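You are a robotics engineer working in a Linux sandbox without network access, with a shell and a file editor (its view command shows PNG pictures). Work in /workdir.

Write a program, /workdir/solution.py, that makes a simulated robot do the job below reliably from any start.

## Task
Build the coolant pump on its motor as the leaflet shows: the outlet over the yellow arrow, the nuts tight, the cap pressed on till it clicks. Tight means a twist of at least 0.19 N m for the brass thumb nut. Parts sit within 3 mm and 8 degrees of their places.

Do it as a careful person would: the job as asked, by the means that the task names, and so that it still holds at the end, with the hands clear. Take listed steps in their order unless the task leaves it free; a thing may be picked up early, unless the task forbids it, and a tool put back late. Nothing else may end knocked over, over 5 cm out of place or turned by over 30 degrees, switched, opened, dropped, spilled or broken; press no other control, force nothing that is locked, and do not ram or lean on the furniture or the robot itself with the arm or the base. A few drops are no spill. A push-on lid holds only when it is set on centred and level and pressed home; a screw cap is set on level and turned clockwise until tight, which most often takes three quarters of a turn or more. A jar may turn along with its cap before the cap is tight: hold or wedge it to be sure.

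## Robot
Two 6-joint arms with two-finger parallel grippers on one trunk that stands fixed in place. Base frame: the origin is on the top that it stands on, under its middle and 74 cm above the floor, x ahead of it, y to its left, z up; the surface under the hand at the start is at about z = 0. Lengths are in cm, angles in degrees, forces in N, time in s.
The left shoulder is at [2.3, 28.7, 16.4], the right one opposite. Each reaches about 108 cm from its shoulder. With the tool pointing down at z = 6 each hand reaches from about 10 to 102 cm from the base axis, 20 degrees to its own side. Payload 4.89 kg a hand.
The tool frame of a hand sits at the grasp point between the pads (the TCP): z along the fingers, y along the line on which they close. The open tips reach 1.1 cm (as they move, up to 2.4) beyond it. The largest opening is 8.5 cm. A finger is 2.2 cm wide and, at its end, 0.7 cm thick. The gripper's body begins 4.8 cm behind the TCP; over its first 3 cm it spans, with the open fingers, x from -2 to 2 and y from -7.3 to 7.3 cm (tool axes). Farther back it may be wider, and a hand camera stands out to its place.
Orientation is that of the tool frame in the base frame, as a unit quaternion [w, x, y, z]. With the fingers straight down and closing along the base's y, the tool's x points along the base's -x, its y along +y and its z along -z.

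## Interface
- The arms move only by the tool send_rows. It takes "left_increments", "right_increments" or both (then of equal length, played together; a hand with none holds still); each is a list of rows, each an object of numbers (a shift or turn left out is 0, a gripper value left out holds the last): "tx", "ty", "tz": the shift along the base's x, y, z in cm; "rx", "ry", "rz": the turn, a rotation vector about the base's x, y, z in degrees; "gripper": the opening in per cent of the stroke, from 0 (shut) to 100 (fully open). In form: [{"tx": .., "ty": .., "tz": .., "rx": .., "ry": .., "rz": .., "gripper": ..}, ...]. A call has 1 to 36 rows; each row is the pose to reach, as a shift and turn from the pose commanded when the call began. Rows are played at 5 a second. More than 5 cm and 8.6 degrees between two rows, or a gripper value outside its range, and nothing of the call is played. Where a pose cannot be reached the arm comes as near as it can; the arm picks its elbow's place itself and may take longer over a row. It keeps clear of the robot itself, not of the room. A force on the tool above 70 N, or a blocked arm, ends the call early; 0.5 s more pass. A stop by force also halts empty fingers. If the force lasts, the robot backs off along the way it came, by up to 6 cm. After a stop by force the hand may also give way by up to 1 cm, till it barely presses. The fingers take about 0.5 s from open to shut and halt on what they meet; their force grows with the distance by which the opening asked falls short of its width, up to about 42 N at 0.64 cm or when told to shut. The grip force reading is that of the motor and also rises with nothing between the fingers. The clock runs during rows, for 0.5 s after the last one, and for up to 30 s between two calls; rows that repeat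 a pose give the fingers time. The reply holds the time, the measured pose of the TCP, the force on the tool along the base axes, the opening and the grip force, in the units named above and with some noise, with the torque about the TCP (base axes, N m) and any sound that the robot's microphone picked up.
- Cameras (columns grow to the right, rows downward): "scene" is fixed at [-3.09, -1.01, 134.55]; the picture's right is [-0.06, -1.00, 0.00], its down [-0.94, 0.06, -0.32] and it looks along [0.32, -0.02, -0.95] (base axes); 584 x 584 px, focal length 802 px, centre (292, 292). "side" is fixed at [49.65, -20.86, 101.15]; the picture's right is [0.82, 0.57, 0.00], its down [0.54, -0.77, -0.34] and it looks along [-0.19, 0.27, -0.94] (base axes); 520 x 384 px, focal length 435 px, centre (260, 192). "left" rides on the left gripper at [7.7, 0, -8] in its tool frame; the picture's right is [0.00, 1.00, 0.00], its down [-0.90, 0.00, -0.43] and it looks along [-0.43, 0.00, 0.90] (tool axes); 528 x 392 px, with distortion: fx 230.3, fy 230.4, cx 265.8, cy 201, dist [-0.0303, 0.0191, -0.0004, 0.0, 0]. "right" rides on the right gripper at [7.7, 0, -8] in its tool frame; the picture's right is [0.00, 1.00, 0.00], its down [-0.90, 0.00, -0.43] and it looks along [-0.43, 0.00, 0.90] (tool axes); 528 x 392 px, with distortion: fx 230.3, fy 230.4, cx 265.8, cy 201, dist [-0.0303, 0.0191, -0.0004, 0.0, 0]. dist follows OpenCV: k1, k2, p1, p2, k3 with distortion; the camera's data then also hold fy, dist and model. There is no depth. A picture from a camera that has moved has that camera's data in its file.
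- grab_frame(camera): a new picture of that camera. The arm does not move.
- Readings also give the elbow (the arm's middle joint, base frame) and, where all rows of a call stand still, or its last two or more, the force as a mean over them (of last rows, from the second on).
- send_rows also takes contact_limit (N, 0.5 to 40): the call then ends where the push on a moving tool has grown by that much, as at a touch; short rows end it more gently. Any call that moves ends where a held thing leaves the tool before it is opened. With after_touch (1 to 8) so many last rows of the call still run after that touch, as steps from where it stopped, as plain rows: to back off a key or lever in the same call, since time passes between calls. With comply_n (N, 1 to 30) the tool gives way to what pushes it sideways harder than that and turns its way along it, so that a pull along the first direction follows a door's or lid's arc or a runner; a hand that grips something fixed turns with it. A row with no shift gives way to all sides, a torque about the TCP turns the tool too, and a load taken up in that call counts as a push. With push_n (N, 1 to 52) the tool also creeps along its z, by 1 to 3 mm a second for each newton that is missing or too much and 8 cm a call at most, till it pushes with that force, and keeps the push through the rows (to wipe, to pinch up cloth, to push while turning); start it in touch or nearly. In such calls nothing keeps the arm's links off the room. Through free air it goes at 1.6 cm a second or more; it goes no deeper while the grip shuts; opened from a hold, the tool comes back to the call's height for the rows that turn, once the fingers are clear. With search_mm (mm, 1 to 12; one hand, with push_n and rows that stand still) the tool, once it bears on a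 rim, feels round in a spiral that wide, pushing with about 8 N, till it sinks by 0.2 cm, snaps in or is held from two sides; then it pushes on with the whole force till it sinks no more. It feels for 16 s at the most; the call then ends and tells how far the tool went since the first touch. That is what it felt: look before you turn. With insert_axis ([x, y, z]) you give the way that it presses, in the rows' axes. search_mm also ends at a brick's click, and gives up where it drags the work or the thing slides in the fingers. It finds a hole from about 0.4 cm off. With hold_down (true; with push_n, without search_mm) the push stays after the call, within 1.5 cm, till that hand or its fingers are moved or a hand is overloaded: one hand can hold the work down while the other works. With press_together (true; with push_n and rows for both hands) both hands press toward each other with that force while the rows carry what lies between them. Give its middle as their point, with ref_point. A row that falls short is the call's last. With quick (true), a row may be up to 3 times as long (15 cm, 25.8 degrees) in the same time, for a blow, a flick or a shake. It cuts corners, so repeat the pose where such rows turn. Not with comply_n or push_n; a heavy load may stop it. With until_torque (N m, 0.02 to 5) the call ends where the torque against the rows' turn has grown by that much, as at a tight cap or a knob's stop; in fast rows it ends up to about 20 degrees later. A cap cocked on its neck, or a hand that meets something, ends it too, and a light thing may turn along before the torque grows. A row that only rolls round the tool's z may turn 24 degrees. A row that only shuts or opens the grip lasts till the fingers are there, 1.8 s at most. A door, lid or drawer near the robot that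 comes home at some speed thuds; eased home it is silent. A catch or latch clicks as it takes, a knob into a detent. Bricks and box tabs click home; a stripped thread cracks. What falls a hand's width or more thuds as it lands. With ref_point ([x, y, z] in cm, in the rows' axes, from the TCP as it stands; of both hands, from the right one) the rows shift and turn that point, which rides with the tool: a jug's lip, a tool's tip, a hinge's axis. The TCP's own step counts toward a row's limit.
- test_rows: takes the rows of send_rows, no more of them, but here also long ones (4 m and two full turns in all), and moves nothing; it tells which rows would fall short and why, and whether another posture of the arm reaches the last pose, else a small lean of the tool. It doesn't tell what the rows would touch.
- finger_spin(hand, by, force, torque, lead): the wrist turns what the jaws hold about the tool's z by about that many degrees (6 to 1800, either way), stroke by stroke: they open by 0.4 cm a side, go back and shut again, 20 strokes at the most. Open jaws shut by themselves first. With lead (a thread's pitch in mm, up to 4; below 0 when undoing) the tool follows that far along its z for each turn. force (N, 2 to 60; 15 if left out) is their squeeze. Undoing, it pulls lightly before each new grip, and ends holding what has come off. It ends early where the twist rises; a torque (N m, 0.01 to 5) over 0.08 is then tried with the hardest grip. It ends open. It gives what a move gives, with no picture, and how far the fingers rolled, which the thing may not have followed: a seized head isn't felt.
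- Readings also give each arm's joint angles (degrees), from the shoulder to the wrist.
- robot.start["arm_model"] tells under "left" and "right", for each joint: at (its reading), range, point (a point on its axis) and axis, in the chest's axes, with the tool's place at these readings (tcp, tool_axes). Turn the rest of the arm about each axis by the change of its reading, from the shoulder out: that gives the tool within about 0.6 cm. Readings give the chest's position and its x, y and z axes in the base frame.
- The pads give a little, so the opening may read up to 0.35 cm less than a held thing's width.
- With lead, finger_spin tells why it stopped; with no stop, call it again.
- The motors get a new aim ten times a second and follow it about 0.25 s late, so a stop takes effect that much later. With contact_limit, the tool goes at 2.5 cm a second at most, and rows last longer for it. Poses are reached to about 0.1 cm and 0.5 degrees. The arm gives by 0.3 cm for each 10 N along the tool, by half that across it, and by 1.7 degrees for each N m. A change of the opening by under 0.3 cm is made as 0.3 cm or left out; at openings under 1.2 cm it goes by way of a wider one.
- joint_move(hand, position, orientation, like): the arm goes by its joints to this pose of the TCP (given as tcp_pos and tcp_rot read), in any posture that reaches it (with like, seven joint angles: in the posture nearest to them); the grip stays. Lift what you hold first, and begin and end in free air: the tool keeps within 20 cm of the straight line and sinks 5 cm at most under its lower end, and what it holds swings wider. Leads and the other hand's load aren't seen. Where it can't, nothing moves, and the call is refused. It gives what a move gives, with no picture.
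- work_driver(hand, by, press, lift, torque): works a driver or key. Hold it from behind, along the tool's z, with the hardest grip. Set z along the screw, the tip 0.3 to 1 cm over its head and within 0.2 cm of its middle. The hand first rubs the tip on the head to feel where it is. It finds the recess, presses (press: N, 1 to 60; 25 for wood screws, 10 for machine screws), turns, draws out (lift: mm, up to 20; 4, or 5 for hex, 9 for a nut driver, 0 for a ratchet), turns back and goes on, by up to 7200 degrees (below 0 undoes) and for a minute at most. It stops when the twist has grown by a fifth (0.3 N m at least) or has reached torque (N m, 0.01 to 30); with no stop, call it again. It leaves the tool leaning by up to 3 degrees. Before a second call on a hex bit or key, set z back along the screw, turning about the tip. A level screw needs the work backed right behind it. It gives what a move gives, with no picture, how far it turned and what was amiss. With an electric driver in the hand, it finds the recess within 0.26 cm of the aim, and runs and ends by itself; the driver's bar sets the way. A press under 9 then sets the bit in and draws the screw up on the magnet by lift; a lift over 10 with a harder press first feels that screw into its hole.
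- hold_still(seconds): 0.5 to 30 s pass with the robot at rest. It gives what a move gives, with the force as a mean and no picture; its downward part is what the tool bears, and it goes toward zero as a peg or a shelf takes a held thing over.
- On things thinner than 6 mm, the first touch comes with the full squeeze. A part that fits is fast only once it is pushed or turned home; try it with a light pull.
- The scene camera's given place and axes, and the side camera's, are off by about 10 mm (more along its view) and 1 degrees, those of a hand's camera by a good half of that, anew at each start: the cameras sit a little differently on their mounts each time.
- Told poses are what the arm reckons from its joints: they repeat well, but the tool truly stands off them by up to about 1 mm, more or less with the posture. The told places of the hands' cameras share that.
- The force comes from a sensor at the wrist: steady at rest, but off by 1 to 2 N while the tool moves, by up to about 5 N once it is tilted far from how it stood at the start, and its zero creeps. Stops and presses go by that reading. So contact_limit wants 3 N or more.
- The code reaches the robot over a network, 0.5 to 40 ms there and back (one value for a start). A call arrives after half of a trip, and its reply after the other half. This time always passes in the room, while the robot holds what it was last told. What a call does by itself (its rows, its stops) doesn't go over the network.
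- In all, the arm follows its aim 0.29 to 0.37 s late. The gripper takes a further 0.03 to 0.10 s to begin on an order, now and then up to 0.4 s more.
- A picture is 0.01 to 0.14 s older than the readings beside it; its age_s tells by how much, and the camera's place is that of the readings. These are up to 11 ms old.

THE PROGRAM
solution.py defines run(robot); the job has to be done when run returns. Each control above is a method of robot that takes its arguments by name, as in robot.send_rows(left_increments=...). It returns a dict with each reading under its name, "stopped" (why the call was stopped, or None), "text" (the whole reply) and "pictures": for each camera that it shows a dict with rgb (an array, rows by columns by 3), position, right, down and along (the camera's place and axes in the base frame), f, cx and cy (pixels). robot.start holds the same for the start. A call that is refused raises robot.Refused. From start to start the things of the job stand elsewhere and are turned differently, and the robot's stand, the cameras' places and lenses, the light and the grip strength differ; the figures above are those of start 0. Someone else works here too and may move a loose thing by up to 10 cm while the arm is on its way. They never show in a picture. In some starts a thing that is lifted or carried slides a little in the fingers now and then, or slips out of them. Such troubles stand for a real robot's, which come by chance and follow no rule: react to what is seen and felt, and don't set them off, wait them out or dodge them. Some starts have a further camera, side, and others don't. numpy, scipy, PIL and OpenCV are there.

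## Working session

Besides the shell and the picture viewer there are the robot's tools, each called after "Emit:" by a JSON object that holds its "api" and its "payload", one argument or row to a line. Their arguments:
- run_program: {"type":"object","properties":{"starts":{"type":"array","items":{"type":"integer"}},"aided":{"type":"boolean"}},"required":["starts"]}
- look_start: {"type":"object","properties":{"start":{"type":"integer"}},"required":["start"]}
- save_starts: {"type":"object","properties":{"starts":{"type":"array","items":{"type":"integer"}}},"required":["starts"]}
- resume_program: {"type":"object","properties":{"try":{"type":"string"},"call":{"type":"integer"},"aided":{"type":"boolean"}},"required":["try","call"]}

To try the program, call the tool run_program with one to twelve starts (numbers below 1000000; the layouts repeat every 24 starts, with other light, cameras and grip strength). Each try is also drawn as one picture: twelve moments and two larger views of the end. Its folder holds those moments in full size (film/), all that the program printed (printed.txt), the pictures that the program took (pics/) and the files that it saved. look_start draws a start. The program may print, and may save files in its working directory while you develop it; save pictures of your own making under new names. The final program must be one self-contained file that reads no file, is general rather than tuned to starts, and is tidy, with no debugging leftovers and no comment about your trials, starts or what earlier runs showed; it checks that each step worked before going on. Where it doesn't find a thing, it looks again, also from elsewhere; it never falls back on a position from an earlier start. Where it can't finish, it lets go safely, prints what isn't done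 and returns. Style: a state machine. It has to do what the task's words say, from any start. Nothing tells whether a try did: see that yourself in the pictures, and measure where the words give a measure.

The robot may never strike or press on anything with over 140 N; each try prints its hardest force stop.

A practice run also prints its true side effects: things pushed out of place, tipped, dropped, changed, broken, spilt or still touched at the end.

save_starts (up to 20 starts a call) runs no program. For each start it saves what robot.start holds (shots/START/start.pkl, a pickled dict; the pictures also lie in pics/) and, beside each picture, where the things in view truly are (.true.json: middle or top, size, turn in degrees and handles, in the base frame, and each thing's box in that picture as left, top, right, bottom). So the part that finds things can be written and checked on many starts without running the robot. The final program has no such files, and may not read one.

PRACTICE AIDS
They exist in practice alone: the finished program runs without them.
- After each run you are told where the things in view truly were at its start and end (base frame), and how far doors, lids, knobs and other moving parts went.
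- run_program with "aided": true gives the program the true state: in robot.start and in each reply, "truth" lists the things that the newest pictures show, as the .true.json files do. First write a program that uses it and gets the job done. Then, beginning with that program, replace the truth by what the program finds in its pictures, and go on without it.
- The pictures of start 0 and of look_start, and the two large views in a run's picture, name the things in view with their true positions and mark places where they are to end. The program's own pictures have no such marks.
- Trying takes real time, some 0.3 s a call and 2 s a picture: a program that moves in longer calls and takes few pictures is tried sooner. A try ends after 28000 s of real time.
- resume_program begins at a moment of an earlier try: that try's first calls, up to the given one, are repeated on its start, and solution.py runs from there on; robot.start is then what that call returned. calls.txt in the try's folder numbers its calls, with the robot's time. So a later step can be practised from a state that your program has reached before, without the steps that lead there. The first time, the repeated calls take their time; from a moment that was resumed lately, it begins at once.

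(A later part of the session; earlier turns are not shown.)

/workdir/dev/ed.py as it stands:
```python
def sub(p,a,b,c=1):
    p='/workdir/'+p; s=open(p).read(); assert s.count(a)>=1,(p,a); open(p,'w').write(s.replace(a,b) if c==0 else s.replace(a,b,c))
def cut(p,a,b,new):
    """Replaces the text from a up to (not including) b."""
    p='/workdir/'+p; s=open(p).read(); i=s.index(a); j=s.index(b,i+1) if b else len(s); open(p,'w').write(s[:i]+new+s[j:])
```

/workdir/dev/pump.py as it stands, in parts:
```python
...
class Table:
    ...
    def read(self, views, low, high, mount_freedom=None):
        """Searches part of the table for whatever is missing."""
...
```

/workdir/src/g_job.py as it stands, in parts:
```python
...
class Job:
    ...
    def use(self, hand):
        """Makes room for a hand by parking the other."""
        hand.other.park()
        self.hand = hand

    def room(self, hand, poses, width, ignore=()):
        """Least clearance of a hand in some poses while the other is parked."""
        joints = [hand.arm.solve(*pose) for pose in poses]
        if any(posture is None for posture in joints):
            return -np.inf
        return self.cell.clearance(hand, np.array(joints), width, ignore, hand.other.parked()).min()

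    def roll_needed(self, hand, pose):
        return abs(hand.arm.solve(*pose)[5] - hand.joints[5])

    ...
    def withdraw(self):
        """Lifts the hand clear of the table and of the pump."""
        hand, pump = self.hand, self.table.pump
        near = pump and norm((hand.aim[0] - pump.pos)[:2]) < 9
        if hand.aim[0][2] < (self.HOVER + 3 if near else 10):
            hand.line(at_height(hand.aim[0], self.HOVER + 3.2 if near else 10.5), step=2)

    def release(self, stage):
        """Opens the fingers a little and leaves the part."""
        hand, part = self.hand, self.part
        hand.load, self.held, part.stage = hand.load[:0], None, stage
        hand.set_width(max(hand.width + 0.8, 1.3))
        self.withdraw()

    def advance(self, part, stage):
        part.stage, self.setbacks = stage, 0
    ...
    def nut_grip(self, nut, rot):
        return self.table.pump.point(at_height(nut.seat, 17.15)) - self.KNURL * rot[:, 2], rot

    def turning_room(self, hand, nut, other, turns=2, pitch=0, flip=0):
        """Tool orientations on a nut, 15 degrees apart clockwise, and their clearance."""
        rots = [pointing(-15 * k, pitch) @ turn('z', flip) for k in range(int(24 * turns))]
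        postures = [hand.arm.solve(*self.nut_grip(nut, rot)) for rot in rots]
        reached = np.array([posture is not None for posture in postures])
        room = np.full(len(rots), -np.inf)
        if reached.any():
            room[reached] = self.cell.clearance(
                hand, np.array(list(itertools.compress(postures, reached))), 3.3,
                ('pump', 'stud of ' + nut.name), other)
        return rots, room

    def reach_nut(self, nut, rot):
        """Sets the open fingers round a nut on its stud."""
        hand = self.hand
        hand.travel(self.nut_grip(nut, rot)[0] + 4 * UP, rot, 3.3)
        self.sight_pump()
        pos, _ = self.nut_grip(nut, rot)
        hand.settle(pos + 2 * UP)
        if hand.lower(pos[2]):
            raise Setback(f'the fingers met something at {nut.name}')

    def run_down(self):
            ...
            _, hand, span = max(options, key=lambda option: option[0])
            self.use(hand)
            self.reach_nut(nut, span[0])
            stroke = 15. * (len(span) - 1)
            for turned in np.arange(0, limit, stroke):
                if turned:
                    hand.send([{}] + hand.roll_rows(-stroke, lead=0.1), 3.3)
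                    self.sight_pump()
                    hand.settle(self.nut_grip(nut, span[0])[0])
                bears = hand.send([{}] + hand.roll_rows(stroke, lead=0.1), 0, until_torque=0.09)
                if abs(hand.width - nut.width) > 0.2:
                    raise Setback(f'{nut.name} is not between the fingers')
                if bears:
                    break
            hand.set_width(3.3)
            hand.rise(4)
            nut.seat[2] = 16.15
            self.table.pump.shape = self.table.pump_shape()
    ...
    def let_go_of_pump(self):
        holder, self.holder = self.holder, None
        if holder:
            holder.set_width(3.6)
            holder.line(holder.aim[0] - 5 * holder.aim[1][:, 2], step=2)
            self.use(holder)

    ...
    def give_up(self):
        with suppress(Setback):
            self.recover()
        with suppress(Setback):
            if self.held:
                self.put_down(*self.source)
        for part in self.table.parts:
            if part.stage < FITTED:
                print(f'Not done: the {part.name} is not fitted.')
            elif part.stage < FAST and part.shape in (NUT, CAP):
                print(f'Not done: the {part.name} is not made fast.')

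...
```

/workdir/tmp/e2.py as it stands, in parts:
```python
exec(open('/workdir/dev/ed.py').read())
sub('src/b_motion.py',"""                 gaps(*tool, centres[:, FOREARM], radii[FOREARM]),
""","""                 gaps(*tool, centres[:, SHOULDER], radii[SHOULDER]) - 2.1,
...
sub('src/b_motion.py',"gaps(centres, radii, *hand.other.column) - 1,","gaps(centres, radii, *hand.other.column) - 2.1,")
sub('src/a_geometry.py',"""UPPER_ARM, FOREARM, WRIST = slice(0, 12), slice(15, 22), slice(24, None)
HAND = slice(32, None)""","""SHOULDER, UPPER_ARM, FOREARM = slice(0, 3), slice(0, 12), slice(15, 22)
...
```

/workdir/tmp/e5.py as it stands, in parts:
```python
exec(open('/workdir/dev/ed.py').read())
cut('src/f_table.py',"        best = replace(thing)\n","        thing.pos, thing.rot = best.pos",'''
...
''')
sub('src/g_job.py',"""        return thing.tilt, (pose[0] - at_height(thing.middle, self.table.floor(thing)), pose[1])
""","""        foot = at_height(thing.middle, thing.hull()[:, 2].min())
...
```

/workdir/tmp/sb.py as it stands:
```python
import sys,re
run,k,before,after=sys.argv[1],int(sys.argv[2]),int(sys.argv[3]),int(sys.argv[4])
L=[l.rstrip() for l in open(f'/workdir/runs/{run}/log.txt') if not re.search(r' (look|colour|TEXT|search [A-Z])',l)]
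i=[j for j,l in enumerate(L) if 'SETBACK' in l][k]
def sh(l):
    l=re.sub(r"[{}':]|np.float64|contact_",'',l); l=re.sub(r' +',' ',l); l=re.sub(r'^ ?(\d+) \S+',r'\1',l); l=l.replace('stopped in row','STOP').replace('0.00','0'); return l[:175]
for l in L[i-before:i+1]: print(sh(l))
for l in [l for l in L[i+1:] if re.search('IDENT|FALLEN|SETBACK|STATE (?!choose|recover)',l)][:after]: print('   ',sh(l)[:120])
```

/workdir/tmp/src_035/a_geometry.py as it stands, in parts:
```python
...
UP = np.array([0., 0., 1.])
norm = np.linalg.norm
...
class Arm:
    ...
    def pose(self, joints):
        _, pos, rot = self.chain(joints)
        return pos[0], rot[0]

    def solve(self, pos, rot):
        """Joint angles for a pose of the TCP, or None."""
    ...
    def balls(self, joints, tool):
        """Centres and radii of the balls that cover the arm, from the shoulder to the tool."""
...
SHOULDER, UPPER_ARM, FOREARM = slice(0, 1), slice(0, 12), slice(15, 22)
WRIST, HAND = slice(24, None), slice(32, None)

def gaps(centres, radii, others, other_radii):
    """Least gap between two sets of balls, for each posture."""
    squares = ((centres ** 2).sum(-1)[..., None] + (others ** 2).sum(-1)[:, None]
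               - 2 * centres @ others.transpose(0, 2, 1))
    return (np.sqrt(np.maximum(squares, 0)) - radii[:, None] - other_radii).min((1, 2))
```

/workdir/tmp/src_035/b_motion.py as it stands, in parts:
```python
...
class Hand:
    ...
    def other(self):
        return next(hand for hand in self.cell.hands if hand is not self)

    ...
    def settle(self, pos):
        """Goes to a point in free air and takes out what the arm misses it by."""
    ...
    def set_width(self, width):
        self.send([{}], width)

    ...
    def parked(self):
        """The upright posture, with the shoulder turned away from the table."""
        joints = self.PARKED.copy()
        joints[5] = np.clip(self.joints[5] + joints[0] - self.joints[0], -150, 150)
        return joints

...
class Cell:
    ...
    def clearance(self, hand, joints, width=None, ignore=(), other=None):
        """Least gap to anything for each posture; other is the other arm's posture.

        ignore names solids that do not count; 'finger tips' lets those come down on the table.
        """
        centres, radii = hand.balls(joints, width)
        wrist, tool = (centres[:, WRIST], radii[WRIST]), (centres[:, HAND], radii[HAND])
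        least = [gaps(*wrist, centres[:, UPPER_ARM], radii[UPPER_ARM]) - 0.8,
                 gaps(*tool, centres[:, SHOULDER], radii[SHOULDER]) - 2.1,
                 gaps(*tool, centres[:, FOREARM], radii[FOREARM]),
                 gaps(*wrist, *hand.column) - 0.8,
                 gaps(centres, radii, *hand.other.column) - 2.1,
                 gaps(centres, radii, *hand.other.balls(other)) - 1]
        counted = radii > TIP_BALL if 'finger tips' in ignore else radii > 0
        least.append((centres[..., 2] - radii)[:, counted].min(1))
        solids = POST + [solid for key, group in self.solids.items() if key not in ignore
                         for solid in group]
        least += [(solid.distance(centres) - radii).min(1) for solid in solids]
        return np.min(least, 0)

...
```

```bash
cd /workdir; cat > tmp/e1.py <<'E'
exec(open('/workdir/dev/ed.py').read())
sub('src/b_motion.py','''        least = [gaps(*wrist, centres[:, UPPER_ARM], radii[UPPER_ARM]) - 0.8,''','''        others, other_radii = hand.other.balls(other)
        least = [gaps(*wrist, centres[:, UPPER_ARM], radii[UPPER_ARM]) - 0.8,''')
sub('src/b_motion.py','''                 gaps(centres, radii, *hand.other.balls(other)) - 1]''','''                 gaps(centres, padded(radii), others, padded(other_radii))]''')
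sub('src/a_geometry.py','''def gaps(centres''','''def padded(radii):
    """An arm's radii with the margin that the robot keeps between its two arms."""
    return radii + 0.5 + (np.arange(len(radii)) < HAND.start)


def gaps(centres''')
cut('src/g_job.py','    def room(self, hand, poses','    def roll_needed','''    def rooms(self, hand, poses, width, ignore, other):
        """Clearance of a hand in each of some poses, with the other arm in a given posture."""
        postures = [hand.arm.solve(*pose) for pose in poses]
        reached = [posture is not None for posture in postures]
        rooms = np.full(len(poses), -np.inf)
        if any(reached):
            rooms[reached] = self.cell.clearance(
                hand, np.array(list(itertools.compress(postures, reached))), width, ignore, other)
        return rooms

    def room(self, hand, poses, width, ignore=()):
        """Least clearance of a hand in some poses while the other is parked."""
        return self.rooms(hand, poses, width, ignore, hand.other.parked()).min()

''')
cut('src/g_job.py','        postures = [hand.arm.solve(*self.nut_grip','    def reach_nut','''        grips = [self.nut_grip(nut, rot) for rot in rots]
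        poses = [(pos + rise * UP, rot) for pos, rot in grips for rise in (0, 4)]
        rooms = self.rooms(hand, poses, 3.3, ('pump', 'stud of ' + nut.name), other)
        return rots, rooms.reshape(-1, 2).min(1)

''')
sub('src/g_job.py','''                    hand.settle(self.nut_grip(nut, span[0])[0])
''','''                    pos, _ = self.nut_grip(nut, span[0])
                    if norm(pos - hand.pose[0]) > 0.3:
                        hand.settle(pos)
''')
sub('src/g_job.py','''        holder, self.holder = self.holder, None
        if holder:
            holder.set_width(3.6)
''','''        """Takes the holding hand off the pump, after the other has made room if it can."""
        holder, self.holder = self.holder, None
        if holder:
            with suppress(Setback):
                self.use(holder)
            holder.set_width(3.6)
''')
sub('src/g_job.py','''        self.withdraw()
        self.let_go_of_pump()
''','''        with suppress(Setback):
            self.withdraw()
        self.let_go_of_pump()
''')
E
python3 tmp/e1.py; cat dev/build.sh; sh dev/build.sh; (time python3 tmp/dry.py 0/2 > tmp/d0.txt) 2>&1 | grep real & python3 tmp/dry.py 1/2 > tmp/d1.txt; wait; sort -n tmp/d0.txt tmp/d1.txt
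```

```text
#!/bin/sh
cat /workdir/src/[a-z]_*.py > /workdir/dev/pump.py
grep -v '# DEV$' /workdir/dev/pump.py > /workdir/dev/final.py
real	3m46.389s
0 2 2 2 2 2 2 2 2 2 2 | span 22 23 22 hold 1.8/23 1.8/7 1.8/15 | 2 2
1 2 2 2 1 2 2 2 2 2 1 | span 22 23 23 hold 1.8/1 1.8/7 1.8/2 | 2 2
2 2 2 2 2 2 2 2 2 2 2 | span 23 22 23 hold 1.8/13 1.8/9 1.8/4 | 2 2
3 1 2 2 2 2 2 2 2 2 2 | span 23 23 23 hold 1.8/2 1.8/1 1.8/12 | 2 2
4 2 2 2 2 2 2 2 2 2 2 | span 22 23 22 hold 1.8/1 1.8/1 1.8/17 | 2 2
5 2 2 2 2 2 2 2 2 2 2 | span 23 23 22 hold 1.8/1 1.8/3 1.8/6 | 2 2
6 2 2 2 2 2 2 2 2 2 2 | span 23 23 23 hold 1.8/1 1.8/3 1.8/3 | 1 2
7 2 2 2 2 2 2 2 2 2 2 | span 22 22 23 hold 1.8/3 1.8/9 1.8/1 | 2 2
8 2 2 2 2 1 2 2 2 2 2 | span 23 22 23 hold 1.8/1 1.8/1 1.8/1 | 2 2
9 2 2 2 2 2 2 2 2 2 2 | span 22 22 23 hold 1.8/2 1.8/6 1.8/1 | 2 2
10 2 2 2 2 2 2 2 2 2 2 | span 22 23 22 hold 1.8/3 1.8/1 1.8/4 | 2 2
11 2 2 2 2 2 2 2 2 2 2 | span 23 23 22 hold 1.8/3 1.8/7 1.8/1 | 2 2
12 2 2 2 2 2 2 2 2 2 2 | span 23 22 22 hold 1.8/1 1.8/11 1.8/5 | 2 2
13 2 2 2 1 2 2 2 2 2 2 | span 23 23 23 hold 1.8/11 1.8/7 1.8/5 | 2 2
14 2 2 2 2 2 2 2 2 2 2 | span 23 22 18 hold 1.8/2 1.8/3 1.8/10 | 2 2
15 2 2 2 2 2 2 2 2 2 2 | span 23 22 23 hold 1.8/1 1.8/1 1.8/8 | 2 2
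16 2 2 2 2 2 2 2 1 2 2 | span 23 23 22 hold 1.8/1 1.8/3 1.8/7 | 2 2
17 1 2 2 2 2 2 2 2 2 1 | span 23 22 22 hold 1.8/3 1.8/20 1.8/13 | 2 2
18 2 2 2 2 0 2 2 2 2 2 | span 22 23 23 hold 1.8/3 1.8/3 1.8/3 | 2 2
19 2 2 2 2 2 2 2 2 2 2 | span 23 22 23 hold 1.8/1 1.8/1 1.8/9 | 2 2
20 2 2 2 2 2 2 2 2 2 2 | span 23 22 23 hold 1.5/41 1.5/57 1.5/68 | 2 1
21 2 2 2 2 2 2 2 2 2 2 | span 22 23 9 hold 1.5/7 0.2/0 0.6/1 | 2 2
22 2 2 2 2 2 2 2 2 2 2 | span 23 23 23 hold 1.8/3 1.8/6 1.8/5 | 2 2
23 1 2 2 2 0 2 2 2 2 2 | span 23 22 22 hold 1.8/25 1.8/1 1.8/1 | 2 2
```

```bash
cd /workdir; grep "SETBACK" runs/035_start63/log.txt runs/035_start64/log.txt | cut -c1-190; python3 tmp/sb.py 035_start63 0 8 4
```

```text
runs/035_start63/log.txt: 236  286.3 SETBACK the pump is not where it was | true 17.26 5.17 z[13.5, 18.1] yaw 115 tilt 0
runs/035_start63/log.txt: 261  312.6 SETBACK the thumb nut 1 is not between the fingers | true 50.00 14.90 z[0.0, 1.5] yaw 101 tilt 0
runs/035_start63/log.txt: 319  386.8 SETBACK stopped in row 4 (right hand): the held thing left the tool; the commanded pose is now the measured one | true 45.00 -23.20 z[0.0, 1.5] yaw -120 
runs/035_start64/log.txt: 142  168.4 SETBACK stopped in row 4 (right hand): the held thing left the tool; the commanded pose is now the measured one | true 14.50 -5.80 z[0.0, 3.0] yaw 178 ti
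runs/035_start64/log.txt: 341  374.4 SETBACK the front casing does not go in | true 26.48 -8.97 z[18.5, 23.2] yaw 74 tilt 1
runs/035_start64/log.txt: 448  476.8 SETBACK the front casing does not go in | true 26.42 -8.96 z[18.5, 23.1] yaw 76 tilt 0
runs/035_start64/log.txt: 550  570.4 SETBACK the front casing does not go in | true 26.44 -8.95 z[18.5, 23.1] yaw 77 tilt 0
231 > r 1 tz -0.42 limit 6 [17.25 5.12 23.36] F [0 -0.80 -1.30] Tz 0.03 w 2.19 g 36.30
232 > r 1 [17.25 5.11 23.34] F [0 -0.50 -0.90] Tz 0.03 w 2.19 g 36.70
233 > r 16 tz -4.75 limit 6.0 [17.24 5.11 18.74] F [-1.00 -1.10 2.80] Tz 0 w 2.19 g 36.90
234 > r 1 gripper 35.18 [17.27 5.08 18.61] F [0.20 -0.60 0.70] Tz 0.02 w 3.00 g 0.10
235 > r 3 tz 4.59 [17.22 5.06 23.16] F [0 -0.90 -0.90] Tz 0.01 w 3.00 g 0
235 STATE check front casing right real 535
236 fit PUMP 1v q 0.47 [17.31 5.00 0] moved [0.04 -0.05 0] yaw 116.22 tilt 0 true 17.30 5.10 z[0.0, 17.8] yaw 115 tilt 0
236 fit PUMP 1v q 0.19 [16.07 6.72 0] moved [-0.03 -0.02 0] yaw 129.05 tilt 0 true 17.30 5.10 z[0.0, 17.8] yaw 115 tilt 0
236 SETBACK the pump is not where it was | true 17.26 5.17 z[13.5, 18.1] yaw 115 tilt 0
    236 STATE search front casing right real 537
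    251 STATE check front casing right real 554
    254 STATE pick thumb nut 1 right real 558
    261 SETBACK the thumb nut 1 is not between the fingers | true 50 14.90 z[0.0, 1.5] yaw 101 tilt 0
```

```bash
cd /workdir; cat src/f_table.py; sed -n 296,320p src/g_job.py
```

```text
# ---------------------------------------------------------------- what stands on the table

LOOSE, HELD, PLACED, FITTED, SNUG, FAST = range(6)


@dataclass(eq=False)
class Part:
    """A part of the pump. The heights are those of its foot."""
    name: str
    shape: Shape
    width: float            # of the place where the fingers take it
    tip: float              # how far over its foot the finger tips are then
    entry: float            # where it meets the pump on its way down
    release: float          # where it is let go
    seat: np.ndarray        # where it comes to rest, in the motor's frame
    home: tuple = None      # its place on the parts board, if it has one
    thing: Thing = None     # where it is, while it is loose
    stage: int = LOOSE      # FITTED: seen in its place; SNUG: run down; FAST: tight or clicked home
    doubtful: bool = False  # it may have been knocked over or dropped since it was last seen
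    rounds: int = 0         # how often it has been tightened
    tried: list = field(default_factory=list)       # hand and tool pose of each grip so far
    misses: list = field(default_factory=list)      # places where it seemed to be, but was not


def pump_parts():
    """The parts in the order of the leaflet."""
    nuts = [Part(f'thumb nut {k + 1}', NUT, 2.43, 0.6, 17.8, 16.75, at_height(stud, 16.7))
            for k, stud in enumerate(STUDS)]
    return [Part('rear casing', REAR, 5.7, 3.05, 12.5, 9.55, 9.55 * UP),
            Part('spindle', SPINDLE, 0.8, 4.4, 13.7, 9.9, 9.9 * UP, (-4, 0, 0.6)),
            Part('lower thrust ring', RING, 1.82, 0.02, 15.5, 14.3, 10.65 * UP, (0.5, 2.1, 1.4)),
            Part('impeller', IMPELLER, 4.17, 1.6, 15.5, 12.15, 11.2 * UP),
            Part('upper thrust ring', RING, 1.82, 0.02, 15.5, 14.3, 14.2 * UP, (0.5, -2.1, 1.4)),
            Part('seal', SEAL, 0.55, -0.1, 14.2, 14.2, 13.1 * UP, (7, 0, 1.4)),
            Part('front casing', FRONT, 2.15, 2.8, 17.8, 13.5, 13.5 * UP),
            *nuts,
            Part('strainer', STRAINER, 2.1, 1.4, 18.1, 16.85, 16.8 * UP),
            Part('cap', CAP, 2.72, 0.9, 18.9, 17.55, 17.4 * UP)]


class Table:
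    """What is known of the things on the table; it keeps the cell's obstacles up to date."""
    AREA, WIDER_AREA = ((-14, -62), (74, 62)), ((-30, -78), (88, 78))
    MOUNT_FREEDOM = np.array([0.3, 0.3, 0.5, 0.3, 0.3, 0.3])

    def __init__(self, cell):
        self.cell = cell
        self.parts = pump_parts()
        self.nuts = [part for part in self.parts if part.shape is NUT]
        self.pump = self.board = self.sheet = None
        self.first_views = []
        cell.solids['leaflet'] = [Solid(corners((35, 95), (-40, 50), (0, 27)))]

    def things(self, but=None):
        every = [self.pump, self.board] + [part.thing for part in self.parts]
        return [thing for thing in every if thing and thing is not but]

    def wanted(self):
        return [part for part in self.parts if part.stage == LOOSE and not part.thing]

    def missing(self):
        return ['motor'] * (not self.pump) + [part.name for part in self.wanted()]

    def pump_shape(self):
        return assembly([(MOTOR, 0 * UP)] + [(part.shape, part.seat) for part in self.parts
                                             if part.stage >= FITTED])

    def floor(self, thing, margin=0.):
        """Height of what a loose thing lies on: the table or the board."""
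        return BOARD_TOP * any(solid.distance(at_height(thing.middle, 0.2)[None])[0] < margin
                               for solid in self.cell.solids['board'])

    def update(self):
        """Renews the obstacles."""
        solids = self.cell.solids
        for part in self.parts:
            solids[part.name] = [Solid(part.thing.hull())] if part.thing else []
        for name, hulls in (('board', [corners((-11, 11), (-4, 4), (0, BOARD_TOP))]),
                            ('holders', HOLDERS)):
            solids[name] = [Solid(self.board.point(hull)) for hull in hulls if self.board]
        if self.pump:
            hull = self.pump.hull()
            solids['pump'] = [Solid(points) for points in (
                hull[hull[:, 2] < 9], hull[hull[:, 2] > 8], self.pump.point(TERMINAL_BOX))]
            for nut in self.nuts:
                solids['stud of ' + nut.name] = [Solid(drum(
                    self.pump.point(nut.seat), 1.2 if nut.stage >= PLACED else 0.3, 12.5, 17.9))]

    def find(self, plan, shape, z=0., count=1):
        """Things of a shape that are not known yet, the clearest first."""
        found = plan.search(shape, z, count, self.things())
        return [thing for score, thing in found if score > (0.6 if shape is REAR else 0.33)]

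    def find_fallen(self, plan, part):
        """The likeliest place of a part, however it lies.

        A place counts for less if it looked the same at the start, or has been tried in vain.
        """
        def merit(score, thing):
            thing.pos = thing.pos + self.floor(thing) * UP
            now, = fit([thing], plan.views, TUMBLING, WIDE, self.things())
            before, = fit([replace(thing)], self.first_views, TUMBLING / 10, (1.5,), self.things())
            misses = sum(norm((thing.middle - place)[:2]) < 3 for place in part.misses)
            self.dbg.append((score * (now - 0.6 * before) * 0.3 ** misses, f'{thing.middle[0]:.0f},{thing.middle[1]:.0f}/{thing.tilt:.0f}:{score:.2f}*({now:.2f}-{before:.2f})'.replace('0.', '.')))  # DEV
            return score * (now - 0.6 * before) * 0.3 ** misses

        self.dbg = []  # DEV
        found = [(merit(score, thing), thing) for tilt in part.shape.rests
                 for score, thing in plan.search(part.shape, 0., 4, self.things(but=self.board), tilt)
                 if self.sheet.distance(thing.middle[None])[0] > -0.5]
        d = sorted(self.dbg)[::-1]; xy = lambda s: np.array(eval(s.split('/')[0])); d = d[:1] + [x for x in d if norm(xy(x[1]) - xy(d[0][1])) > 2.5][:1]  # DEV
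        self.dbg = ' '.join(f'{m:.2f} {s}' for m, s in d)  # DEV
        best, thing = max(found, key=lambda hit: hit[0], default=(0, None))
        return thing if best > 0.1 else None

    def read(self, views, low, high, mount_freedom=None):
        """Searches part of the table for whatever is missing."""
        def plan(*screens):
            return Plan(views, low, high, 0.25, [*screens] + ([self.pump.hull()] if self.pump else []))

        known = self.things()
        if not self.pump:
            self.pump = next(iter(self.find(plan(self.sheet.points), self.pump_shape())), None)
        layout, wanted = plan(self.sheet.points), self.wanted()
        if not self.board:
            self.board = next(iter(self.find(layout, BOARD)), None)
            wanted = [part for part in wanted if not part.home]
        brass = [part for part in wanted if part.shape in (NUT, STRAINER) and not part.doubtful]
        for part in sorted(wanted, key=lambda part: -part.shape.radius):
            if part not in brass and not part.doubtful:
                part.thing = next(iter(self.find(layout, part.shape)), None)
        found = [thing for thing in self.things() if thing not in known]
        if found:
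            fit(found, views, screens=self.things(), mount_freedom=mount_freedom)
        if brass:
            self.sort_brass(brass, plan(self.sheet.points), views)
        layout = plan()
        for part in wanted:
            if part.doubtful:
                part.thing = self.find_fallen(layout, part)
            if part.thing:
                part.home = None
        self.place_board_parts()

    def sort_brass(self, parts, plan, views):
        """Nuts and strainer look alike from afar; their outlines tell them apart."""
        options = []
        for shape in (NUT, STRAINER):
            for thing in self.find(plan, shape, count=len(parts) + 2):
                options.append((fit([thing], views, screens=self.things())[0], thing))
        places = []
        for share, thing in sorted(options, key=lambda option: -option[0]):
            if share > 0.35 and all(norm(thing.pos - place) > 2.2 for place in places):
                places.append(thing.pos)
                part = next((p for p in parts if p.shape is thing.shape and not p.thing), None)
                if part:
                    part.thing = thing

    def survey(self, views):
        """Calibrates the cameras on views of the whole table, and finds the things in them."""
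        if self.sheet:
            return self.read(views, *self.WIDER_AREA)
        self.sheet, wall = find_leaflet(calibrate(views))
        self.cell.solids['leaflet'], self.first_views = [self.sheet, wall], views
        self.read(views, *self.AREA, self.MOUNT_FREEDOM)

    def review(self, views, centre):
        """Forgets the things round a place that the views do not show, and searches for them."""
        def stays(thing):
            return thing and (norm((thing.pos - centre)[:2]) > 14 or any(
                self.measure(thing, view) for view in views))

        self.pump, self.board = (thing if stays(thing) else None for thing in (self.pump, self.board))
        for part in self.parts:
            if part.home and not self.board or not stays(part.thing):
                part.thing = None
        self.read(views, centre[:2] - 28, centre[:2] + 28)

    def identify(self, part, views):
        """Finds out from close views how a part lies. Returns whether it is there at all."""
        guess, screens = part.thing, self.things(but=part.thing)
        taken = [thing for thing in screens if thing is not self.board]
        plan = Plan(views, guess.middle[:2] - 6, guess.middle[:2] + 6, 0.15)
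        floors = (0, BOARD_TOP, RAIL_TOP) if self.floor(guess, 2) else (0,)
        trials = [thing.turned(yaw) for floor, tilt in itertools.product(floors, part.shape.rests)
                  for _, thing in plan.search(part.shape, floor, 1, taken, tilt)
                  for yaw in range(0, 360 if tilt % 180 else 1, 45)]

        def fitted(trial, freedom, weight):
            thing = replace(trial)
            share, = fit([thing], views, freedom, WIDE, screens)
            credible = (share > 0.3 and thing.hull()[:, 2].min() > self.floor(thing, -1) - 0.3
                        and np.mean([colour_match(thing, view, screens) for view in views]) > 0.3)
            return credible, weight * evidence(thing, views, screens), thing

        options = sorted((fitted(trial, SLIDING, 1) for trial in trials), key=lambda o: -o[1])
        at_rest = [thing for *_, thing in options]
        options += [fitted(thing, TUMBLING, 0.7) for thing in at_rest[:4] + [guess]]
        self.dbg = ' '.join(f'{t.tilt:.0f}/{heading(t.rot[:,2]):.0f}/{t.hull()[:, 2].min():.1f}:{e:.0f}' for c, e, t in sorted(options, key=lambda o: -o[1])[:3] if c)  # DEV
        credible, _, best = max(options, key=lambda option: option[:2])
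        if credible:
            part.thing = next(filter(best.lies_like, at_rest), best)
            part.home, part.doubtful = None, False
            self.update()
        return credible

    def dismiss(self, part):
        """Gives up a place where a part seemed to be."""
        part.misses.append(part.thing.middle)
        part.thing, part.home, part.doubtful = None, None, True
        self.update()

    def place_board_parts(self):
        for part in self.parts:
            if part.home and self.board:
                part.thing = Thing(part.shape, self.board.point(np.array(part.home)), self.board.rot)
        self.update()

    def measure(self, thing, view, span=0., screens=()):
        """Finds a thing where it was taken to be, or within a span of that, in a close view."""
        screens = self.things(but=thing) + list(screens)

        def fitted(trial):
            return confirm(trial, view, screens, windows=WIDE), trial

        options = [fitted(replace(thing))]
        if options[0][0] < 0.48 and span and thing.tilt < 20:
            span += thing.shape.radius
            plan = Plan([view], thing.pos[:2] - span, thing.pos[:2] + span, 0.15)
            options += [fitted(found) for _, found in plan.search(
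                thing.shape, thing.pos[2], turns=(thing.yaw - 40, thing.yaw + 41))]
        share, best = max(options, key=lambda option: option[0])
        if not share:
            return False
        thing.pos, thing.rot = best.pos, best.rot
        self.update()
        return True
        self.held = thing.seen_from(view.tcp, view.rot)

    def place(self):
        part, hand, pump = self.part, self.hand, self.table.pump
        self.sight_load(hand.look())
        load, hand.load = hand.load, hand.load[:0]
        _, (pos, rot) = max(self.placings(hand, part, self.held), key=lambda option: (
            min(option[0], 1) - (option[0] > 0 and self.roll_needed(hand, option[1]) / 2000)))
        hand.load = load
        yaw = self.held.carried(pos, rot).yaw - pump.yaw

        def tool_at(z):
            return self.held.tool_for(pump.point(at_height(part.seat, z)), turn('z', pump.yaw + yaw))

        hand.travel(*tool_at(self.HOVER))
        self.cell.clicked = False
        for z in (part.entry + 0.8, part.entry + 0.4):
            self.sight_load(self.sight_pump([self.held.carried(*hand.pose)]))
            pos, rot = tool_at(z)
            hand.line(at_height(pos, hand.aim[0][2]), rot)
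            if hand.line(pos, step=0.5, contact_limit=6):
                raise Setback(f'the {part.name} met something over the pump')
        self.insert(tool_at(part.entry + 0.4)[0], tool_at(part.release)[0][2])
        self.release(PLACED)
        return self.check
```

```bash
cd /workdir; awk '$1>=236 && $1<=237' runs/035_start63/log.txt | cut -c1-200 | head; awk '$1>=255 && $1<=275' runs/035_start64/log.txt | grep -v " look" | sed -e "s/np.float64//g; s/[{}':]//g; s/stopped in row/STOP/; s/  */ /g" | cut -c1-190 | head -50
```

```text
 236  286.3   look right
 236  286.3   fit PUMP 1v q 0.47 [17.31 5.00 0.00] moved [0.04 -0.05 0.00] yaw 116.22 tilt 0.00 true 17.30 5.10 z[0.0, 17.8] yaw 115 tilt 0
 236  286.3   colour PUMP 0.28
 236  286.3   search PUMP 0.30@16.1,6.7/0
 236  286.3   fit PUMP 1v q 0.19 [16.07 6.72 0.00] moved [-0.03 -0.02 0.00] yaw 129.05 tilt 0.00 true 17.30 5.10 z[0.0, 17.8] yaw 115 tilt 0
 236  286.3 SETBACK the pump is not where it was | true 17.26 5.17 z[13.5, 18.1] yaw 115 tilt 0
 236  286.3 STATE recover front casing right real 537
 236  286.3 STATE search front casing right real 537
 255 298.7 > r 1 tx 0.01, ty 0.05, rx -0.34, ry -0.27, rz 0.26 [26.41 -9.06 25.11] F [-0.10 -0.40 0.00] Tz 0.01 w 2.16 g 30.90 
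 256 299.8 > r 3 tz -1.42 contact_limit 6 [26.43 -9.03 23.72] F [0.40 0.20 -0.20] Tz 0.02 w 2.12 g 30.90 
 257 299.8 fit PUMP 1v q 0.59 [26.36 -9.13 0.00] moved [-0.01 -0.03 0.00] yaw 68.97 tilt 0.00 true 26.45 -9.02 z[0.0, 17.8] yaw 69 tilt 0
 257 299.8 colour PUMP 0.80
 257 299.8 fit FRONT 1v q 0.37 [26.40 -9.12 18.60] moved [0.01 -0.03 0.01] yaw 67.19 tilt 0.16 true 26.48 -8.97 z[18.5, 23.2] yaw 74 tilt 1
 258 300.9 > r 1 tx -0.01, ty -0.03, rx 0.38, ry 0.05, rz 1.57 [26.43 -9.03 23.71] F [0.20 -0.30 -0.20] Tz 0.02 w 2.12 g 30.90 
 259 301.7 > r 1 tz -0.41 contact_limit 6 [26.43 -9.03 23.27] F [0.00 -0.10 -0.20] Tz 0.02 w 2.12 g 30.70 
 260 302.5 > r 1 [26.43 -9.02 23.28] F [0.00 -0.20 0.00] Tz 0.02 w 2.12 g 30.20 
 261 303.3 > r 1 tx -0.06, ty -0.02, tz 0.04 [26.31 -9.05 23.34] F [0.30 0.10 -0.30] Tz 0.01 w 2.12 g 30.50 
 262 304.1 > r 1 tx 0.06, ty 0.01, tz -0.02 [26.43 -9.01 23.33] F [0.30 -0.20 0.00] Tz 0.01 w 2.12 g 31.00 
 263 305.3 > r 16 tz -4.78 contact_limit 6.0 [26.46 -8.99 23.01] F [0.10 0.00 0.90] Tz 0.02 w 2.12 g 30.70 STOP 3 (right hand) the force on the tool changed
 264 306.1 > r 1 tx 0.08, ty 0.07, tz 0.03 [26.46 -8.99 23.01] F [0.40 0.00 0.40] Tz 0.03 w 2.12 g 31.20 
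 265 307.1 > r 15 tz -4.47 contact_limit 6.0 [26.46 -8.99 23.00] F [-0.30 0.40 0.90] Tz 0.02 w 2.12 g 30.50 STOP 3 (right hand) the force on the tool changed
 266 307.9 > r 1 tz 0.03 [26.46 -8.99 23.01] F [-0.20 0.20 0.90] Tz 0.02 w 2.12 g 31.10 
 267 308.7 > r 1 tz 0.29 [26.45 -9.02 23.26] F [0.40 -0.50 -0.10] Tz 0.02 w 2.12 g 30.70 
 268 309.5 > r 1 tx -0.04, ty -0.01 [26.46 -9.02 23.26] F [0.20 -0.70 -0.20] Tz 0.01 w 2.12 g 30.60 
 269 310.3 > r 1 tx -0.04, ty 0.02, tz 0.06 [26.35 -8.98 23.36] F [0.00 -0.20 -0.50] Tz 0.00 w 2.12 g 31.20 
 270 311.1 > r 1 tx 0.07, ty -0.02, tz -0.04 [26.46 -9.01 23.31] F [-0.30 0.10 -0.50] Tz 0.00 w 2.12 g 30.40 
 271 312.2 > r 16 tz -4.78 contact_limit 6.0 [26.49 -8.97 22.96] F [-0.40 0.20 0.70] Tz 0.01 w 2.12 g 30.90 STOP 3 (right hand) the force on the tool changed
 272 313.0 > r 1 tx 0.03, ty 0.02, tz 0.03 [26.49 -8.97 22.96] F [-0.50 0.40 0.50] Tz 0.01 w 2.12 g 31.00 
 273 314.1 > r 15 tz -4.42 contact_limit 6.0 [26.48 -8.97 22.96] F [-0.30 0.00 0.80] Tz 0.01 w 2.12 g 30.90 STOP 3 (right hand) the force on the tool changed
 274 314.9 > r 1 tx -0.01, tz 0.03 [26.49 -8.97 22.96] F [-0.60 -0.20 0.60] Tz 0.00 w 2.12 g 30.80 
 275 315.7 > r 1 tz 0.33 [26.47 -9.00 23.27] F [0.40 0.00 -0.30] Tz 0.01 w 2.12 g 30.60 
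```

```bash
cd /workdir; awk '$1>=236 && $1<=255' runs/035_start64/log.txt | grep -v " look\|colour" | sed -e "s/np.float64//g; s/[{}':]//g; s/stopped in row/STOP/; s/  */ /g" | cut -c1-170 | head -50;  awk '$1>=341 && $1<=640' runs/035_start64/log.txt | grep "fit FRONT\|STATE" | cut -c1-170 | head -60
```

```text
 236 276.9 > r 2 tz -0.45 contact_limit 6.0 [27.84 -7.17 16.56] F [0.40 0.80 1.80] Tz 0.02 w 0.60 g 29.80 
 237 277.9 > r 1 gripper 16.47 [27.85 -7.16 16.55] F [0.00 0.30 2.90] Tz 0.01 w 1.40 g 0.00 
 238 279.3 > r 4 tz 6.69 [27.82 -7.22 23.14] F [-0.60 -0.20 0.10] Tz 0.00 w 1.40 g 0.00 
 238 279.3 STATE check seal right real 502
 239 279.3 fit PUMP 1v q 0.55 [26.35 -9.12 0.00] moved [-0.03 0.04 0.00] yaw 68.75 tilt 0.00 true 26.45 -9.02 z[0.0, 17.8] yaw 69 tilt 0
 239 279.3 fit SEAL 1v q 0.85 [26.40 -9.13 13.05] moved [0.05 -0.01 -0.05] yaw 68.75 tilt 0.76 true 26.40 -9.10 z[13.1, 13.5] yaw -36 tilt 0
 239 279.3 note seat [0.01 -0.06 -0.05]
 239 279.3 note seal [0.01 -0.06 13.05] 0.76
 239 279.3 STATE choose seal right real 503
 239 279.3 STATE pick front casing right real 503
 241 283.6 > r 10 tx 6.15, ty -15.44, tz -12.7, rx -1.07, ry 0.64, rz -38.59 [34.02 -22.68 10.45] F [0.40 0.00 0.40] Tz 0.01 w 3.61 g 0.10 
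 242 283.6 fit FRONT 1v q 0.60 [34.03 -22.67 0.00] moved [0.02 -0.01 0.00] yaw -89.97 tilt 0.00 true 34.01 -22.68 z[0.0, 4.6] yaw -90 tilt 0
 243 284.5 > r 1 tx 0.02, ty -0.01 [34.02 -22.65 10.46] F [0.50 0.20 0.30] Tz 0.01 w 3.61 g 0.10 
 244 287.3 > r 11 tz -5.29 contact_limit 8 [34.08 -22.65 5.19] F [0.30 -0.20 0.60] Tz 0.02 w 3.61 g 0.10 
 245 287.3 fit FRONT 1v q 0.57 [34.00 -22.64 0.00] moved [-0.03 0.03 0.00] yaw -89.78 tilt 0.00 true 34.01 -22.68 z[0.0, 4.6] yaw -90 tilt 0
 246 288.2 > r 1 tx -0.03, ty 0.03 [33.96 -22.61 5.19] F [-0.30 0.10 0.70] Tz 0.02 w 3.61 g 0.00 
 247 289.0 > r 1 tx 0.04, ty -0.03, tz 0.02 [34.07 -22.63 5.19] F [-0.20 0.40 0.60] Tz 0.00 w 3.61 g 0.00 
 248 289.8 > r 1 tx -0.07, ty -0.01, tz 0.02 [33.97 -22.71 5.17] F [-0.20 0.10 0.40] Tz 0.01 w 3.61 g 0.00 
 249 290.8 > r 1 [33.96 -22.71 5.18] F [-0.30 -0.30 0.60] Tz 0.00 w 2.16 g 31.00 
 250 292.2 > r 4 tz 5.0 [33.99 -22.65 10.20] F [-0.30 -0.60 -0.70] Tz 0.00 w 2.16 g 31.20 
 250 292.2 STATE place front casing right real 523
 251 292.2 fit FRONT 1v q 0.63 [33.94 -22.60 5.04] moved [-0.03 0.01 0.02] yaw -89.27 tilt 0.69 true 33.99 -22.69 z[5.0, 9.6] yaw -89 tilt 0
 253 297.6 > r 23 tx -7.59, ty 13.61, tz 14.91, rx 0.82, ry -0.34, rz 158.1 [26.42 -9.08 25.13] F [-0.20 0.00 -0.30] Tz 0.01 w 2.16 g 30.80 
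 254 297.6 fit PUMP 1v q 0.66 [26.37 -9.11 0.00] moved [0.02 0.01 0.00] yaw 68.95 tilt 0.00 true 26.45 -9.02 z[0.0, 17.8] yaw 69 tilt 0
 254 297.6 fit FRONT 1v q 0.58 [26.35 -9.12 19.99] moved [-0.01 -0.01 0.02] yaw 68.75 tilt 0.85 true 26.48 -9.00 z[19.9, 24.7] yaw 69 tilt 1
 255 298.7 > r 1 tx 0.01, ty 0.05, rx -0.34, ry -0.27, rz 0.26 [26.41 -9.06 25.11] F [-0.10 -0.40 0.00] Tz 0.01 w 2.16 g 30.90 
 341  374.4 STATE recover front casing right real 830
 341  374.4 STATE search front casing right real 830
 355  395.6 STATE choose front casing right real 877
 355  395.6 STATE place front casing right real 877
 356  395.6   fit FRONT 1v q 0.36 [36.19 -3.24 19.83] moved [0.03 0.02 0.00] yaw 11.93 tilt 30.21 true 37.04 -2.67 z[15.8, 26.6] yaw 18 tilt 30
 359  399.0   fit FRONT 1v q 0.42 [26.33 -9.15 19.94] moved [-0.02 -0.02 0.01] yaw 68.99 tilt 0.73 true 26.42 -9.06 z[19.9, 24.5] yaw 76 tilt 0
 362  401.2   fit FRONT 1v q 0.37 [26.37 -9.10 18.57] moved [0.00 -0.00 0.01] yaw 68.20 tilt 0.28 true 26.42 -8.96 z[18.5, 23.1] yaw 76 tilt 0
 448  476.8 STATE recover front casing right real 1112
 448  476.8 STATE search front casing right real 1112
 463  494.6 STATE choose front casing right real 1153
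 463  494.6 STATE place front casing right real 1153
 464  494.6   fit FRONT 1v q 0.37 [30.98 1.40 19.85] moved [0.04 0.03 0.01] yaw 46.80 tilt 29.78 true 31.36 2.37 z[15.8, 26.6] yaw 54 tilt 30
 467  497.1   fit FRONT 1v q 0.39 [26.32 -9.08 19.99] moved [-0.03 -0.02 0.01] yaw 68.95 tilt 0.55 true 26.34 -8.95 z[19.9, 24.6] yaw 77 tilt 0
 470  499.3   fit FRONT 1v q 0.38 [26.38 -9.10 18.59] moved [0.01 -0.02 0.01] yaw 68.20 tilt 0.19 true 26.44 -8.95 z[18.5, 23.1] yaw 77 tilt 0
 550  570.4 STATE recover front casing right real 1404
 550  570.4 STATE set_down front casing right real 1404
 557  581.9 STATE choose front casing right real 1419
 557  581.9 STATE examine front casing right real 1419
 573  593.5 STATE choose front casing right real 1431
 573  593.5 STATE pick front casing right real 1431
 576  597.2   fit FRONT 1v q 0.66 [36.99 -21.09 0.00] moved [-0.01 -0.03 0.00] yaw -80.82 tilt 0.00 true 36.96 -21.10 z[0.0, 4.6] yaw -81 tilt 0
 579  600.9   fit FRONT 1v q 0.59 [36.97 -21.07 0.00] moved [-0.02 0.02 0.00] yaw -80.78 tilt 0.00 true 36.96 -21.10 z[0.0, 4.6] yaw -81 tilt 0
 581  603.4 STATE place front casing right real 1443
 582  603.4   fit FRONT 1v q 0.63 [36.94 -21.06 5.00] moved [-0.03 0.01 0.03] yaw -80.60 tilt 0.41 true 36.96 -21.10 z[5.0, 9.6] yaw -81 tilt 0
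 585  608.2   fit FRONT 1v q 0.59 [26.33 -9.12 20.09] moved [-0.01 -0.01 0.02] yaw 69.00 tilt 0.07 true 26.38 -9.00 z[20.0, 24.6] yaw 69 tilt 0
 588  610.4   fit FRONT 1v q 0.61 [26.35 -9.10 18.61] moved [-0.00 -0.00 0.02] yaw 68.96 tilt 0.31 true 26.38 -9.00 z[18.5, 23.2] yaw 69 tilt 0
 596  620.8 STATE check front casing right real 1470
 597  620.8   fit FRONT 1v q 0.53 [26.38 -9.05 13.58] moved [0.03 0.02 0.08] yaw 69.24 tilt 0.24 true 26.48 -8.90 z[13.5, 18.1] yaw 69 tilt 0
 597  620.8 STATE choose front casing right real 1471
 597  620.8 STATE pick thumb nut 1 right real 1471
 606  633.1 STATE place thumb nut 1 right real 1486
 622  647.5 STATE check thumb nut 1 right real 1509
 623  647.5 STATE choose thumb nut 1 right real 1510
 623  647.5 STATE pick thumb nut 2 right real 1510
 632  661.5 STATE place thumb nut 2 right real 1521
```

```bash
cd /workdir; cat src/e_finding.py | sed -n 1,130p; grep -n "FRONT" src/d_shapes.py; sed -n '/def insert/,/def inspect/p' src/g_job.py
```

```text
# ---------------------------------------------------------------- finding and measuring

class Pattern:
    """The edges and colours of a shape that rests at some tilt, as they show from above."""

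    def __init__(self, shape, tilt):
        self.thing = thing = resting(shape, tilt)
        eye = thing.local(1e4 * UP)
        self.round = shape.round and tilt % 180 == 0
        if tilt:
            points, ways = shape.outline(eye)
        else:
            points, ways = shape.rims[~shape.hides(shape.rims[:, 0], eye)].transpose(1, 0, 2)
        points, ways = thing.point(points), (ways @ thing.rot.T)[:, :2] @ [1, 1j]
        spots, colours = shape.swatches(eye)
        spots = thing.point(spots)
        if tilt:
            points[:, 2], spots[:, 2] = (np.round(p[:, 2] / 0.4) * 0.4 for p in (points, spots))
        self.edges = [(point, way / abs(way)) for point, way in zip(points, ways) if abs(way) > 0.5]
        self.spots = {colour: spots[colours == colour] for colour in set(colours)}
        self.radius = norm(thing.hull()[:, :2], axis=1).max()
        self.halo = [polar(self.radius + 1.1, angle, spots[0, 2])
                     for angle in range(0, 360, 18) if shape.lone]


class Plan:
    """Views laid over each other as seen from above, to search them for shapes."""

    def __init__(self, views, low, high, step, screens=()):
        self.views, self.step, self.maps = views, step, {}
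        self.grid = np.stack(np.meshgrid(*(np.arange(a, b, step) for a, b in zip(low, high)),
                                         [0.], indexing='ij'), -1)[:, :, 0]
        self.free = []
        for view in views:
            mask = view.robot_mask.astype(np.uint8)
            for points in screens:
                view.paint(mask, points)
            self.free.append(np.float32(mask == 0))

    def fuse(self, z, make):
        """Mean over the views of what make(view, warp) gives at a height."""
        total, count = 0, 0
        for view, free in zip(self.views, self.free):
            pixels = np.float32(view.project(self.grid + z * UP))

            def warp(image):
                return cv2.remap(image, pixels, None, cv2.INTER_LINEAR, None, cv2.BORDER_REPLICATE)
            weight = warp(free) * view.inside(pixels)
            total, count = total + weight * make(view, warp), count + weight
        return total / np.maximum(count, min(1.6, len(self.views)))

    def layer(self, z, colour=None):
        """A colour's share, or the edges' direction as a doubled complex angle."""
        def direction(view, warp):
            dx, dy = np.gradient(cv2.GaussianBlur(warp(view.logs), (0, 0), 0.6), axis=(0, 1))
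            parts = np.dstack([(dx * dx - dy * dy).mean(-1), (2 * dx * dy).mean(-1),
                               (dx * dx + dy * dy).mean(-1)])
            parts = cv2.GaussianBlur(parts, (0, 0), 0.7)
            return (parts[..., 0] + 1j * parts[..., 1]) / (parts[..., 2] + 0.022 ** 2)

        key = round(z, 1), colour
        if key not in self.maps:
            layer = self.fuse(key[0], (lambda v, warp: warp(v.share(colour))) if colour else direction)
            self.maps[key] = np.pad(layer, int(14 / self.step))
        return self.maps[key]

    def scores(self, pattern, z, yaw, window):
        """For each cell of a window: how well edges and colours fit a pattern lying there."""
        rot, pad = turn('z', yaw), int(14 / self.step)

        def under(point, colour=None):
            i, j = np.rint((rot @ point)[:2] / self.step).astype(int) + pad
            return self.layer(z + point[2], colour)[i:, j:][window]

        def mean(points, colour):
            return sum(under(point, colour) for point in points) / max(len(points), 1)

        edges = sum((under(point) * -complex(way * complex(*rot[:2, 0])) ** -2).real
                    for point, way in pattern.edges) / len(pattern.edges)
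        colours = np.mean([mean(points, colour) - mean(pattern.halo, colour)
                           for colour, points in pattern.spots.items()], 0)
        return np.sqrt(np.maximum(edges, 0) * np.maximum(colours, 0))

    def search(self, shape, z=0., count=1, taken=(), tilt=0, turns=(0, 360)):
        """The best places of a shape, apart from each other and from things already taken."""
        pattern = Pattern(shape, tilt)
        whole = tuple(slice(0, n) for n in self.grid.shape[:2])
        yaws = [0] if pattern.round else np.arange(*turns, 10)
        score = reduce(np.maximum, (self.scores(pattern, z, yaw, whole) for yaw in yaws))
        _, inner, outer, *_ = shape.tubes[0]
        for thing in taken:
            if thing.shape.radius > inner:
                apart = Solid(thing.hull()).distance(self.grid + (thing.pos[2] + 0.6) * UP)
                score[apart < 0.9 * outer] = 0
        found = []
        for _ in range(count):
            i, j = np.unravel_index(score.argmax(), score.shape)
            window = slice(max(i - 3, 0), i + 4), slice(max(j - 3, 0), j + 4)
            cells = self.grid[window]
            window = tuple(slice(s.start, s.start + n) for s, n in zip(window, cells.shape))
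            yaws = [0] if pattern.round else np.arange(*turns, 3)
            near = np.array([self.scores(pattern, z, yaw, window) for yaw in yaws])
            k, a, b = np.unravel_index(near.argmax(), near.shape)
            if score[i, j] > 0:
                found.append((near.max(), pattern.thing.carried(cells[a, b] + z * UP,
                                                                turn('z', yaws[k]))))
            score[norm(self.grid - self.grid[i, j], axis=-1) < 1.7 * pattern.radius] = 0
        return found


def trace(thing, view, window, screens):
    """Looks across a thing's outline for edges.

    Gives the points, how each one's move shows across its edge, how many pixels away the edge
    lies, and the edge's strength from 0 to 1.
    """
    points, ways = thing.shape.outline(thing.local(view.eye))
    points, ways = thing.point(points), ways @ thing.rot.T
    seen = view.sees(points, screens)
    points, ways = points[seen], ways[seen]
    pixels = view.project(points)
    slopes = (view.project(points[:, None] + 0.01 * np.eye(3)) - pixels[:, None]) / 0.01
    along = np.einsum('ni,nij->nj', ways, slopes)
    along /= norm(along, axis=1, keepdims=True) + 1e-9
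    across = along[:, ::-1] * [-1, 1]
    steps = np.arange(-window - 0.75, window + 0.76, 0.25)
    probes = (pixels[:, None, None] + across[:, None, None] * steps[:, None, None]
              + along[:, None, None] * np.array([[-1], [0], [1]]))
116:FRONT = Shape([tube(0.7, 2.86, 0, 2.6, 'dark'), tube(0.76, 1.07, 2.6, 4.6, 'dark')]
    def insert(self, start, depth):
        """Lowers the held part to a depth; where it catches, tries a little to each side."""
        hand = self.hand
        for k, radius in enumerate([0] + [0.07] * 4 + [0.14] * 6):
            hand.settle(start + polar(radius, heading(hand.aim[1][:, 1]) + 90 + 137.5 * k))
            height = np.inf
            while hand.pose[0][2] < height - 0.1:
                height = hand.pose[0][2]
                hand.lower(depth - 0.05)
                if hand.pose[0][2] < depth + 0.15:
                    return
                hand.line(hand.pose[0] + 0.03 * UP)
            hand.line(at_height(hand.aim[0], start[2]), step=1)
        raise Setback(f'the {self.part.name} does not go in')

    def inspect(self, part, freedom):
```

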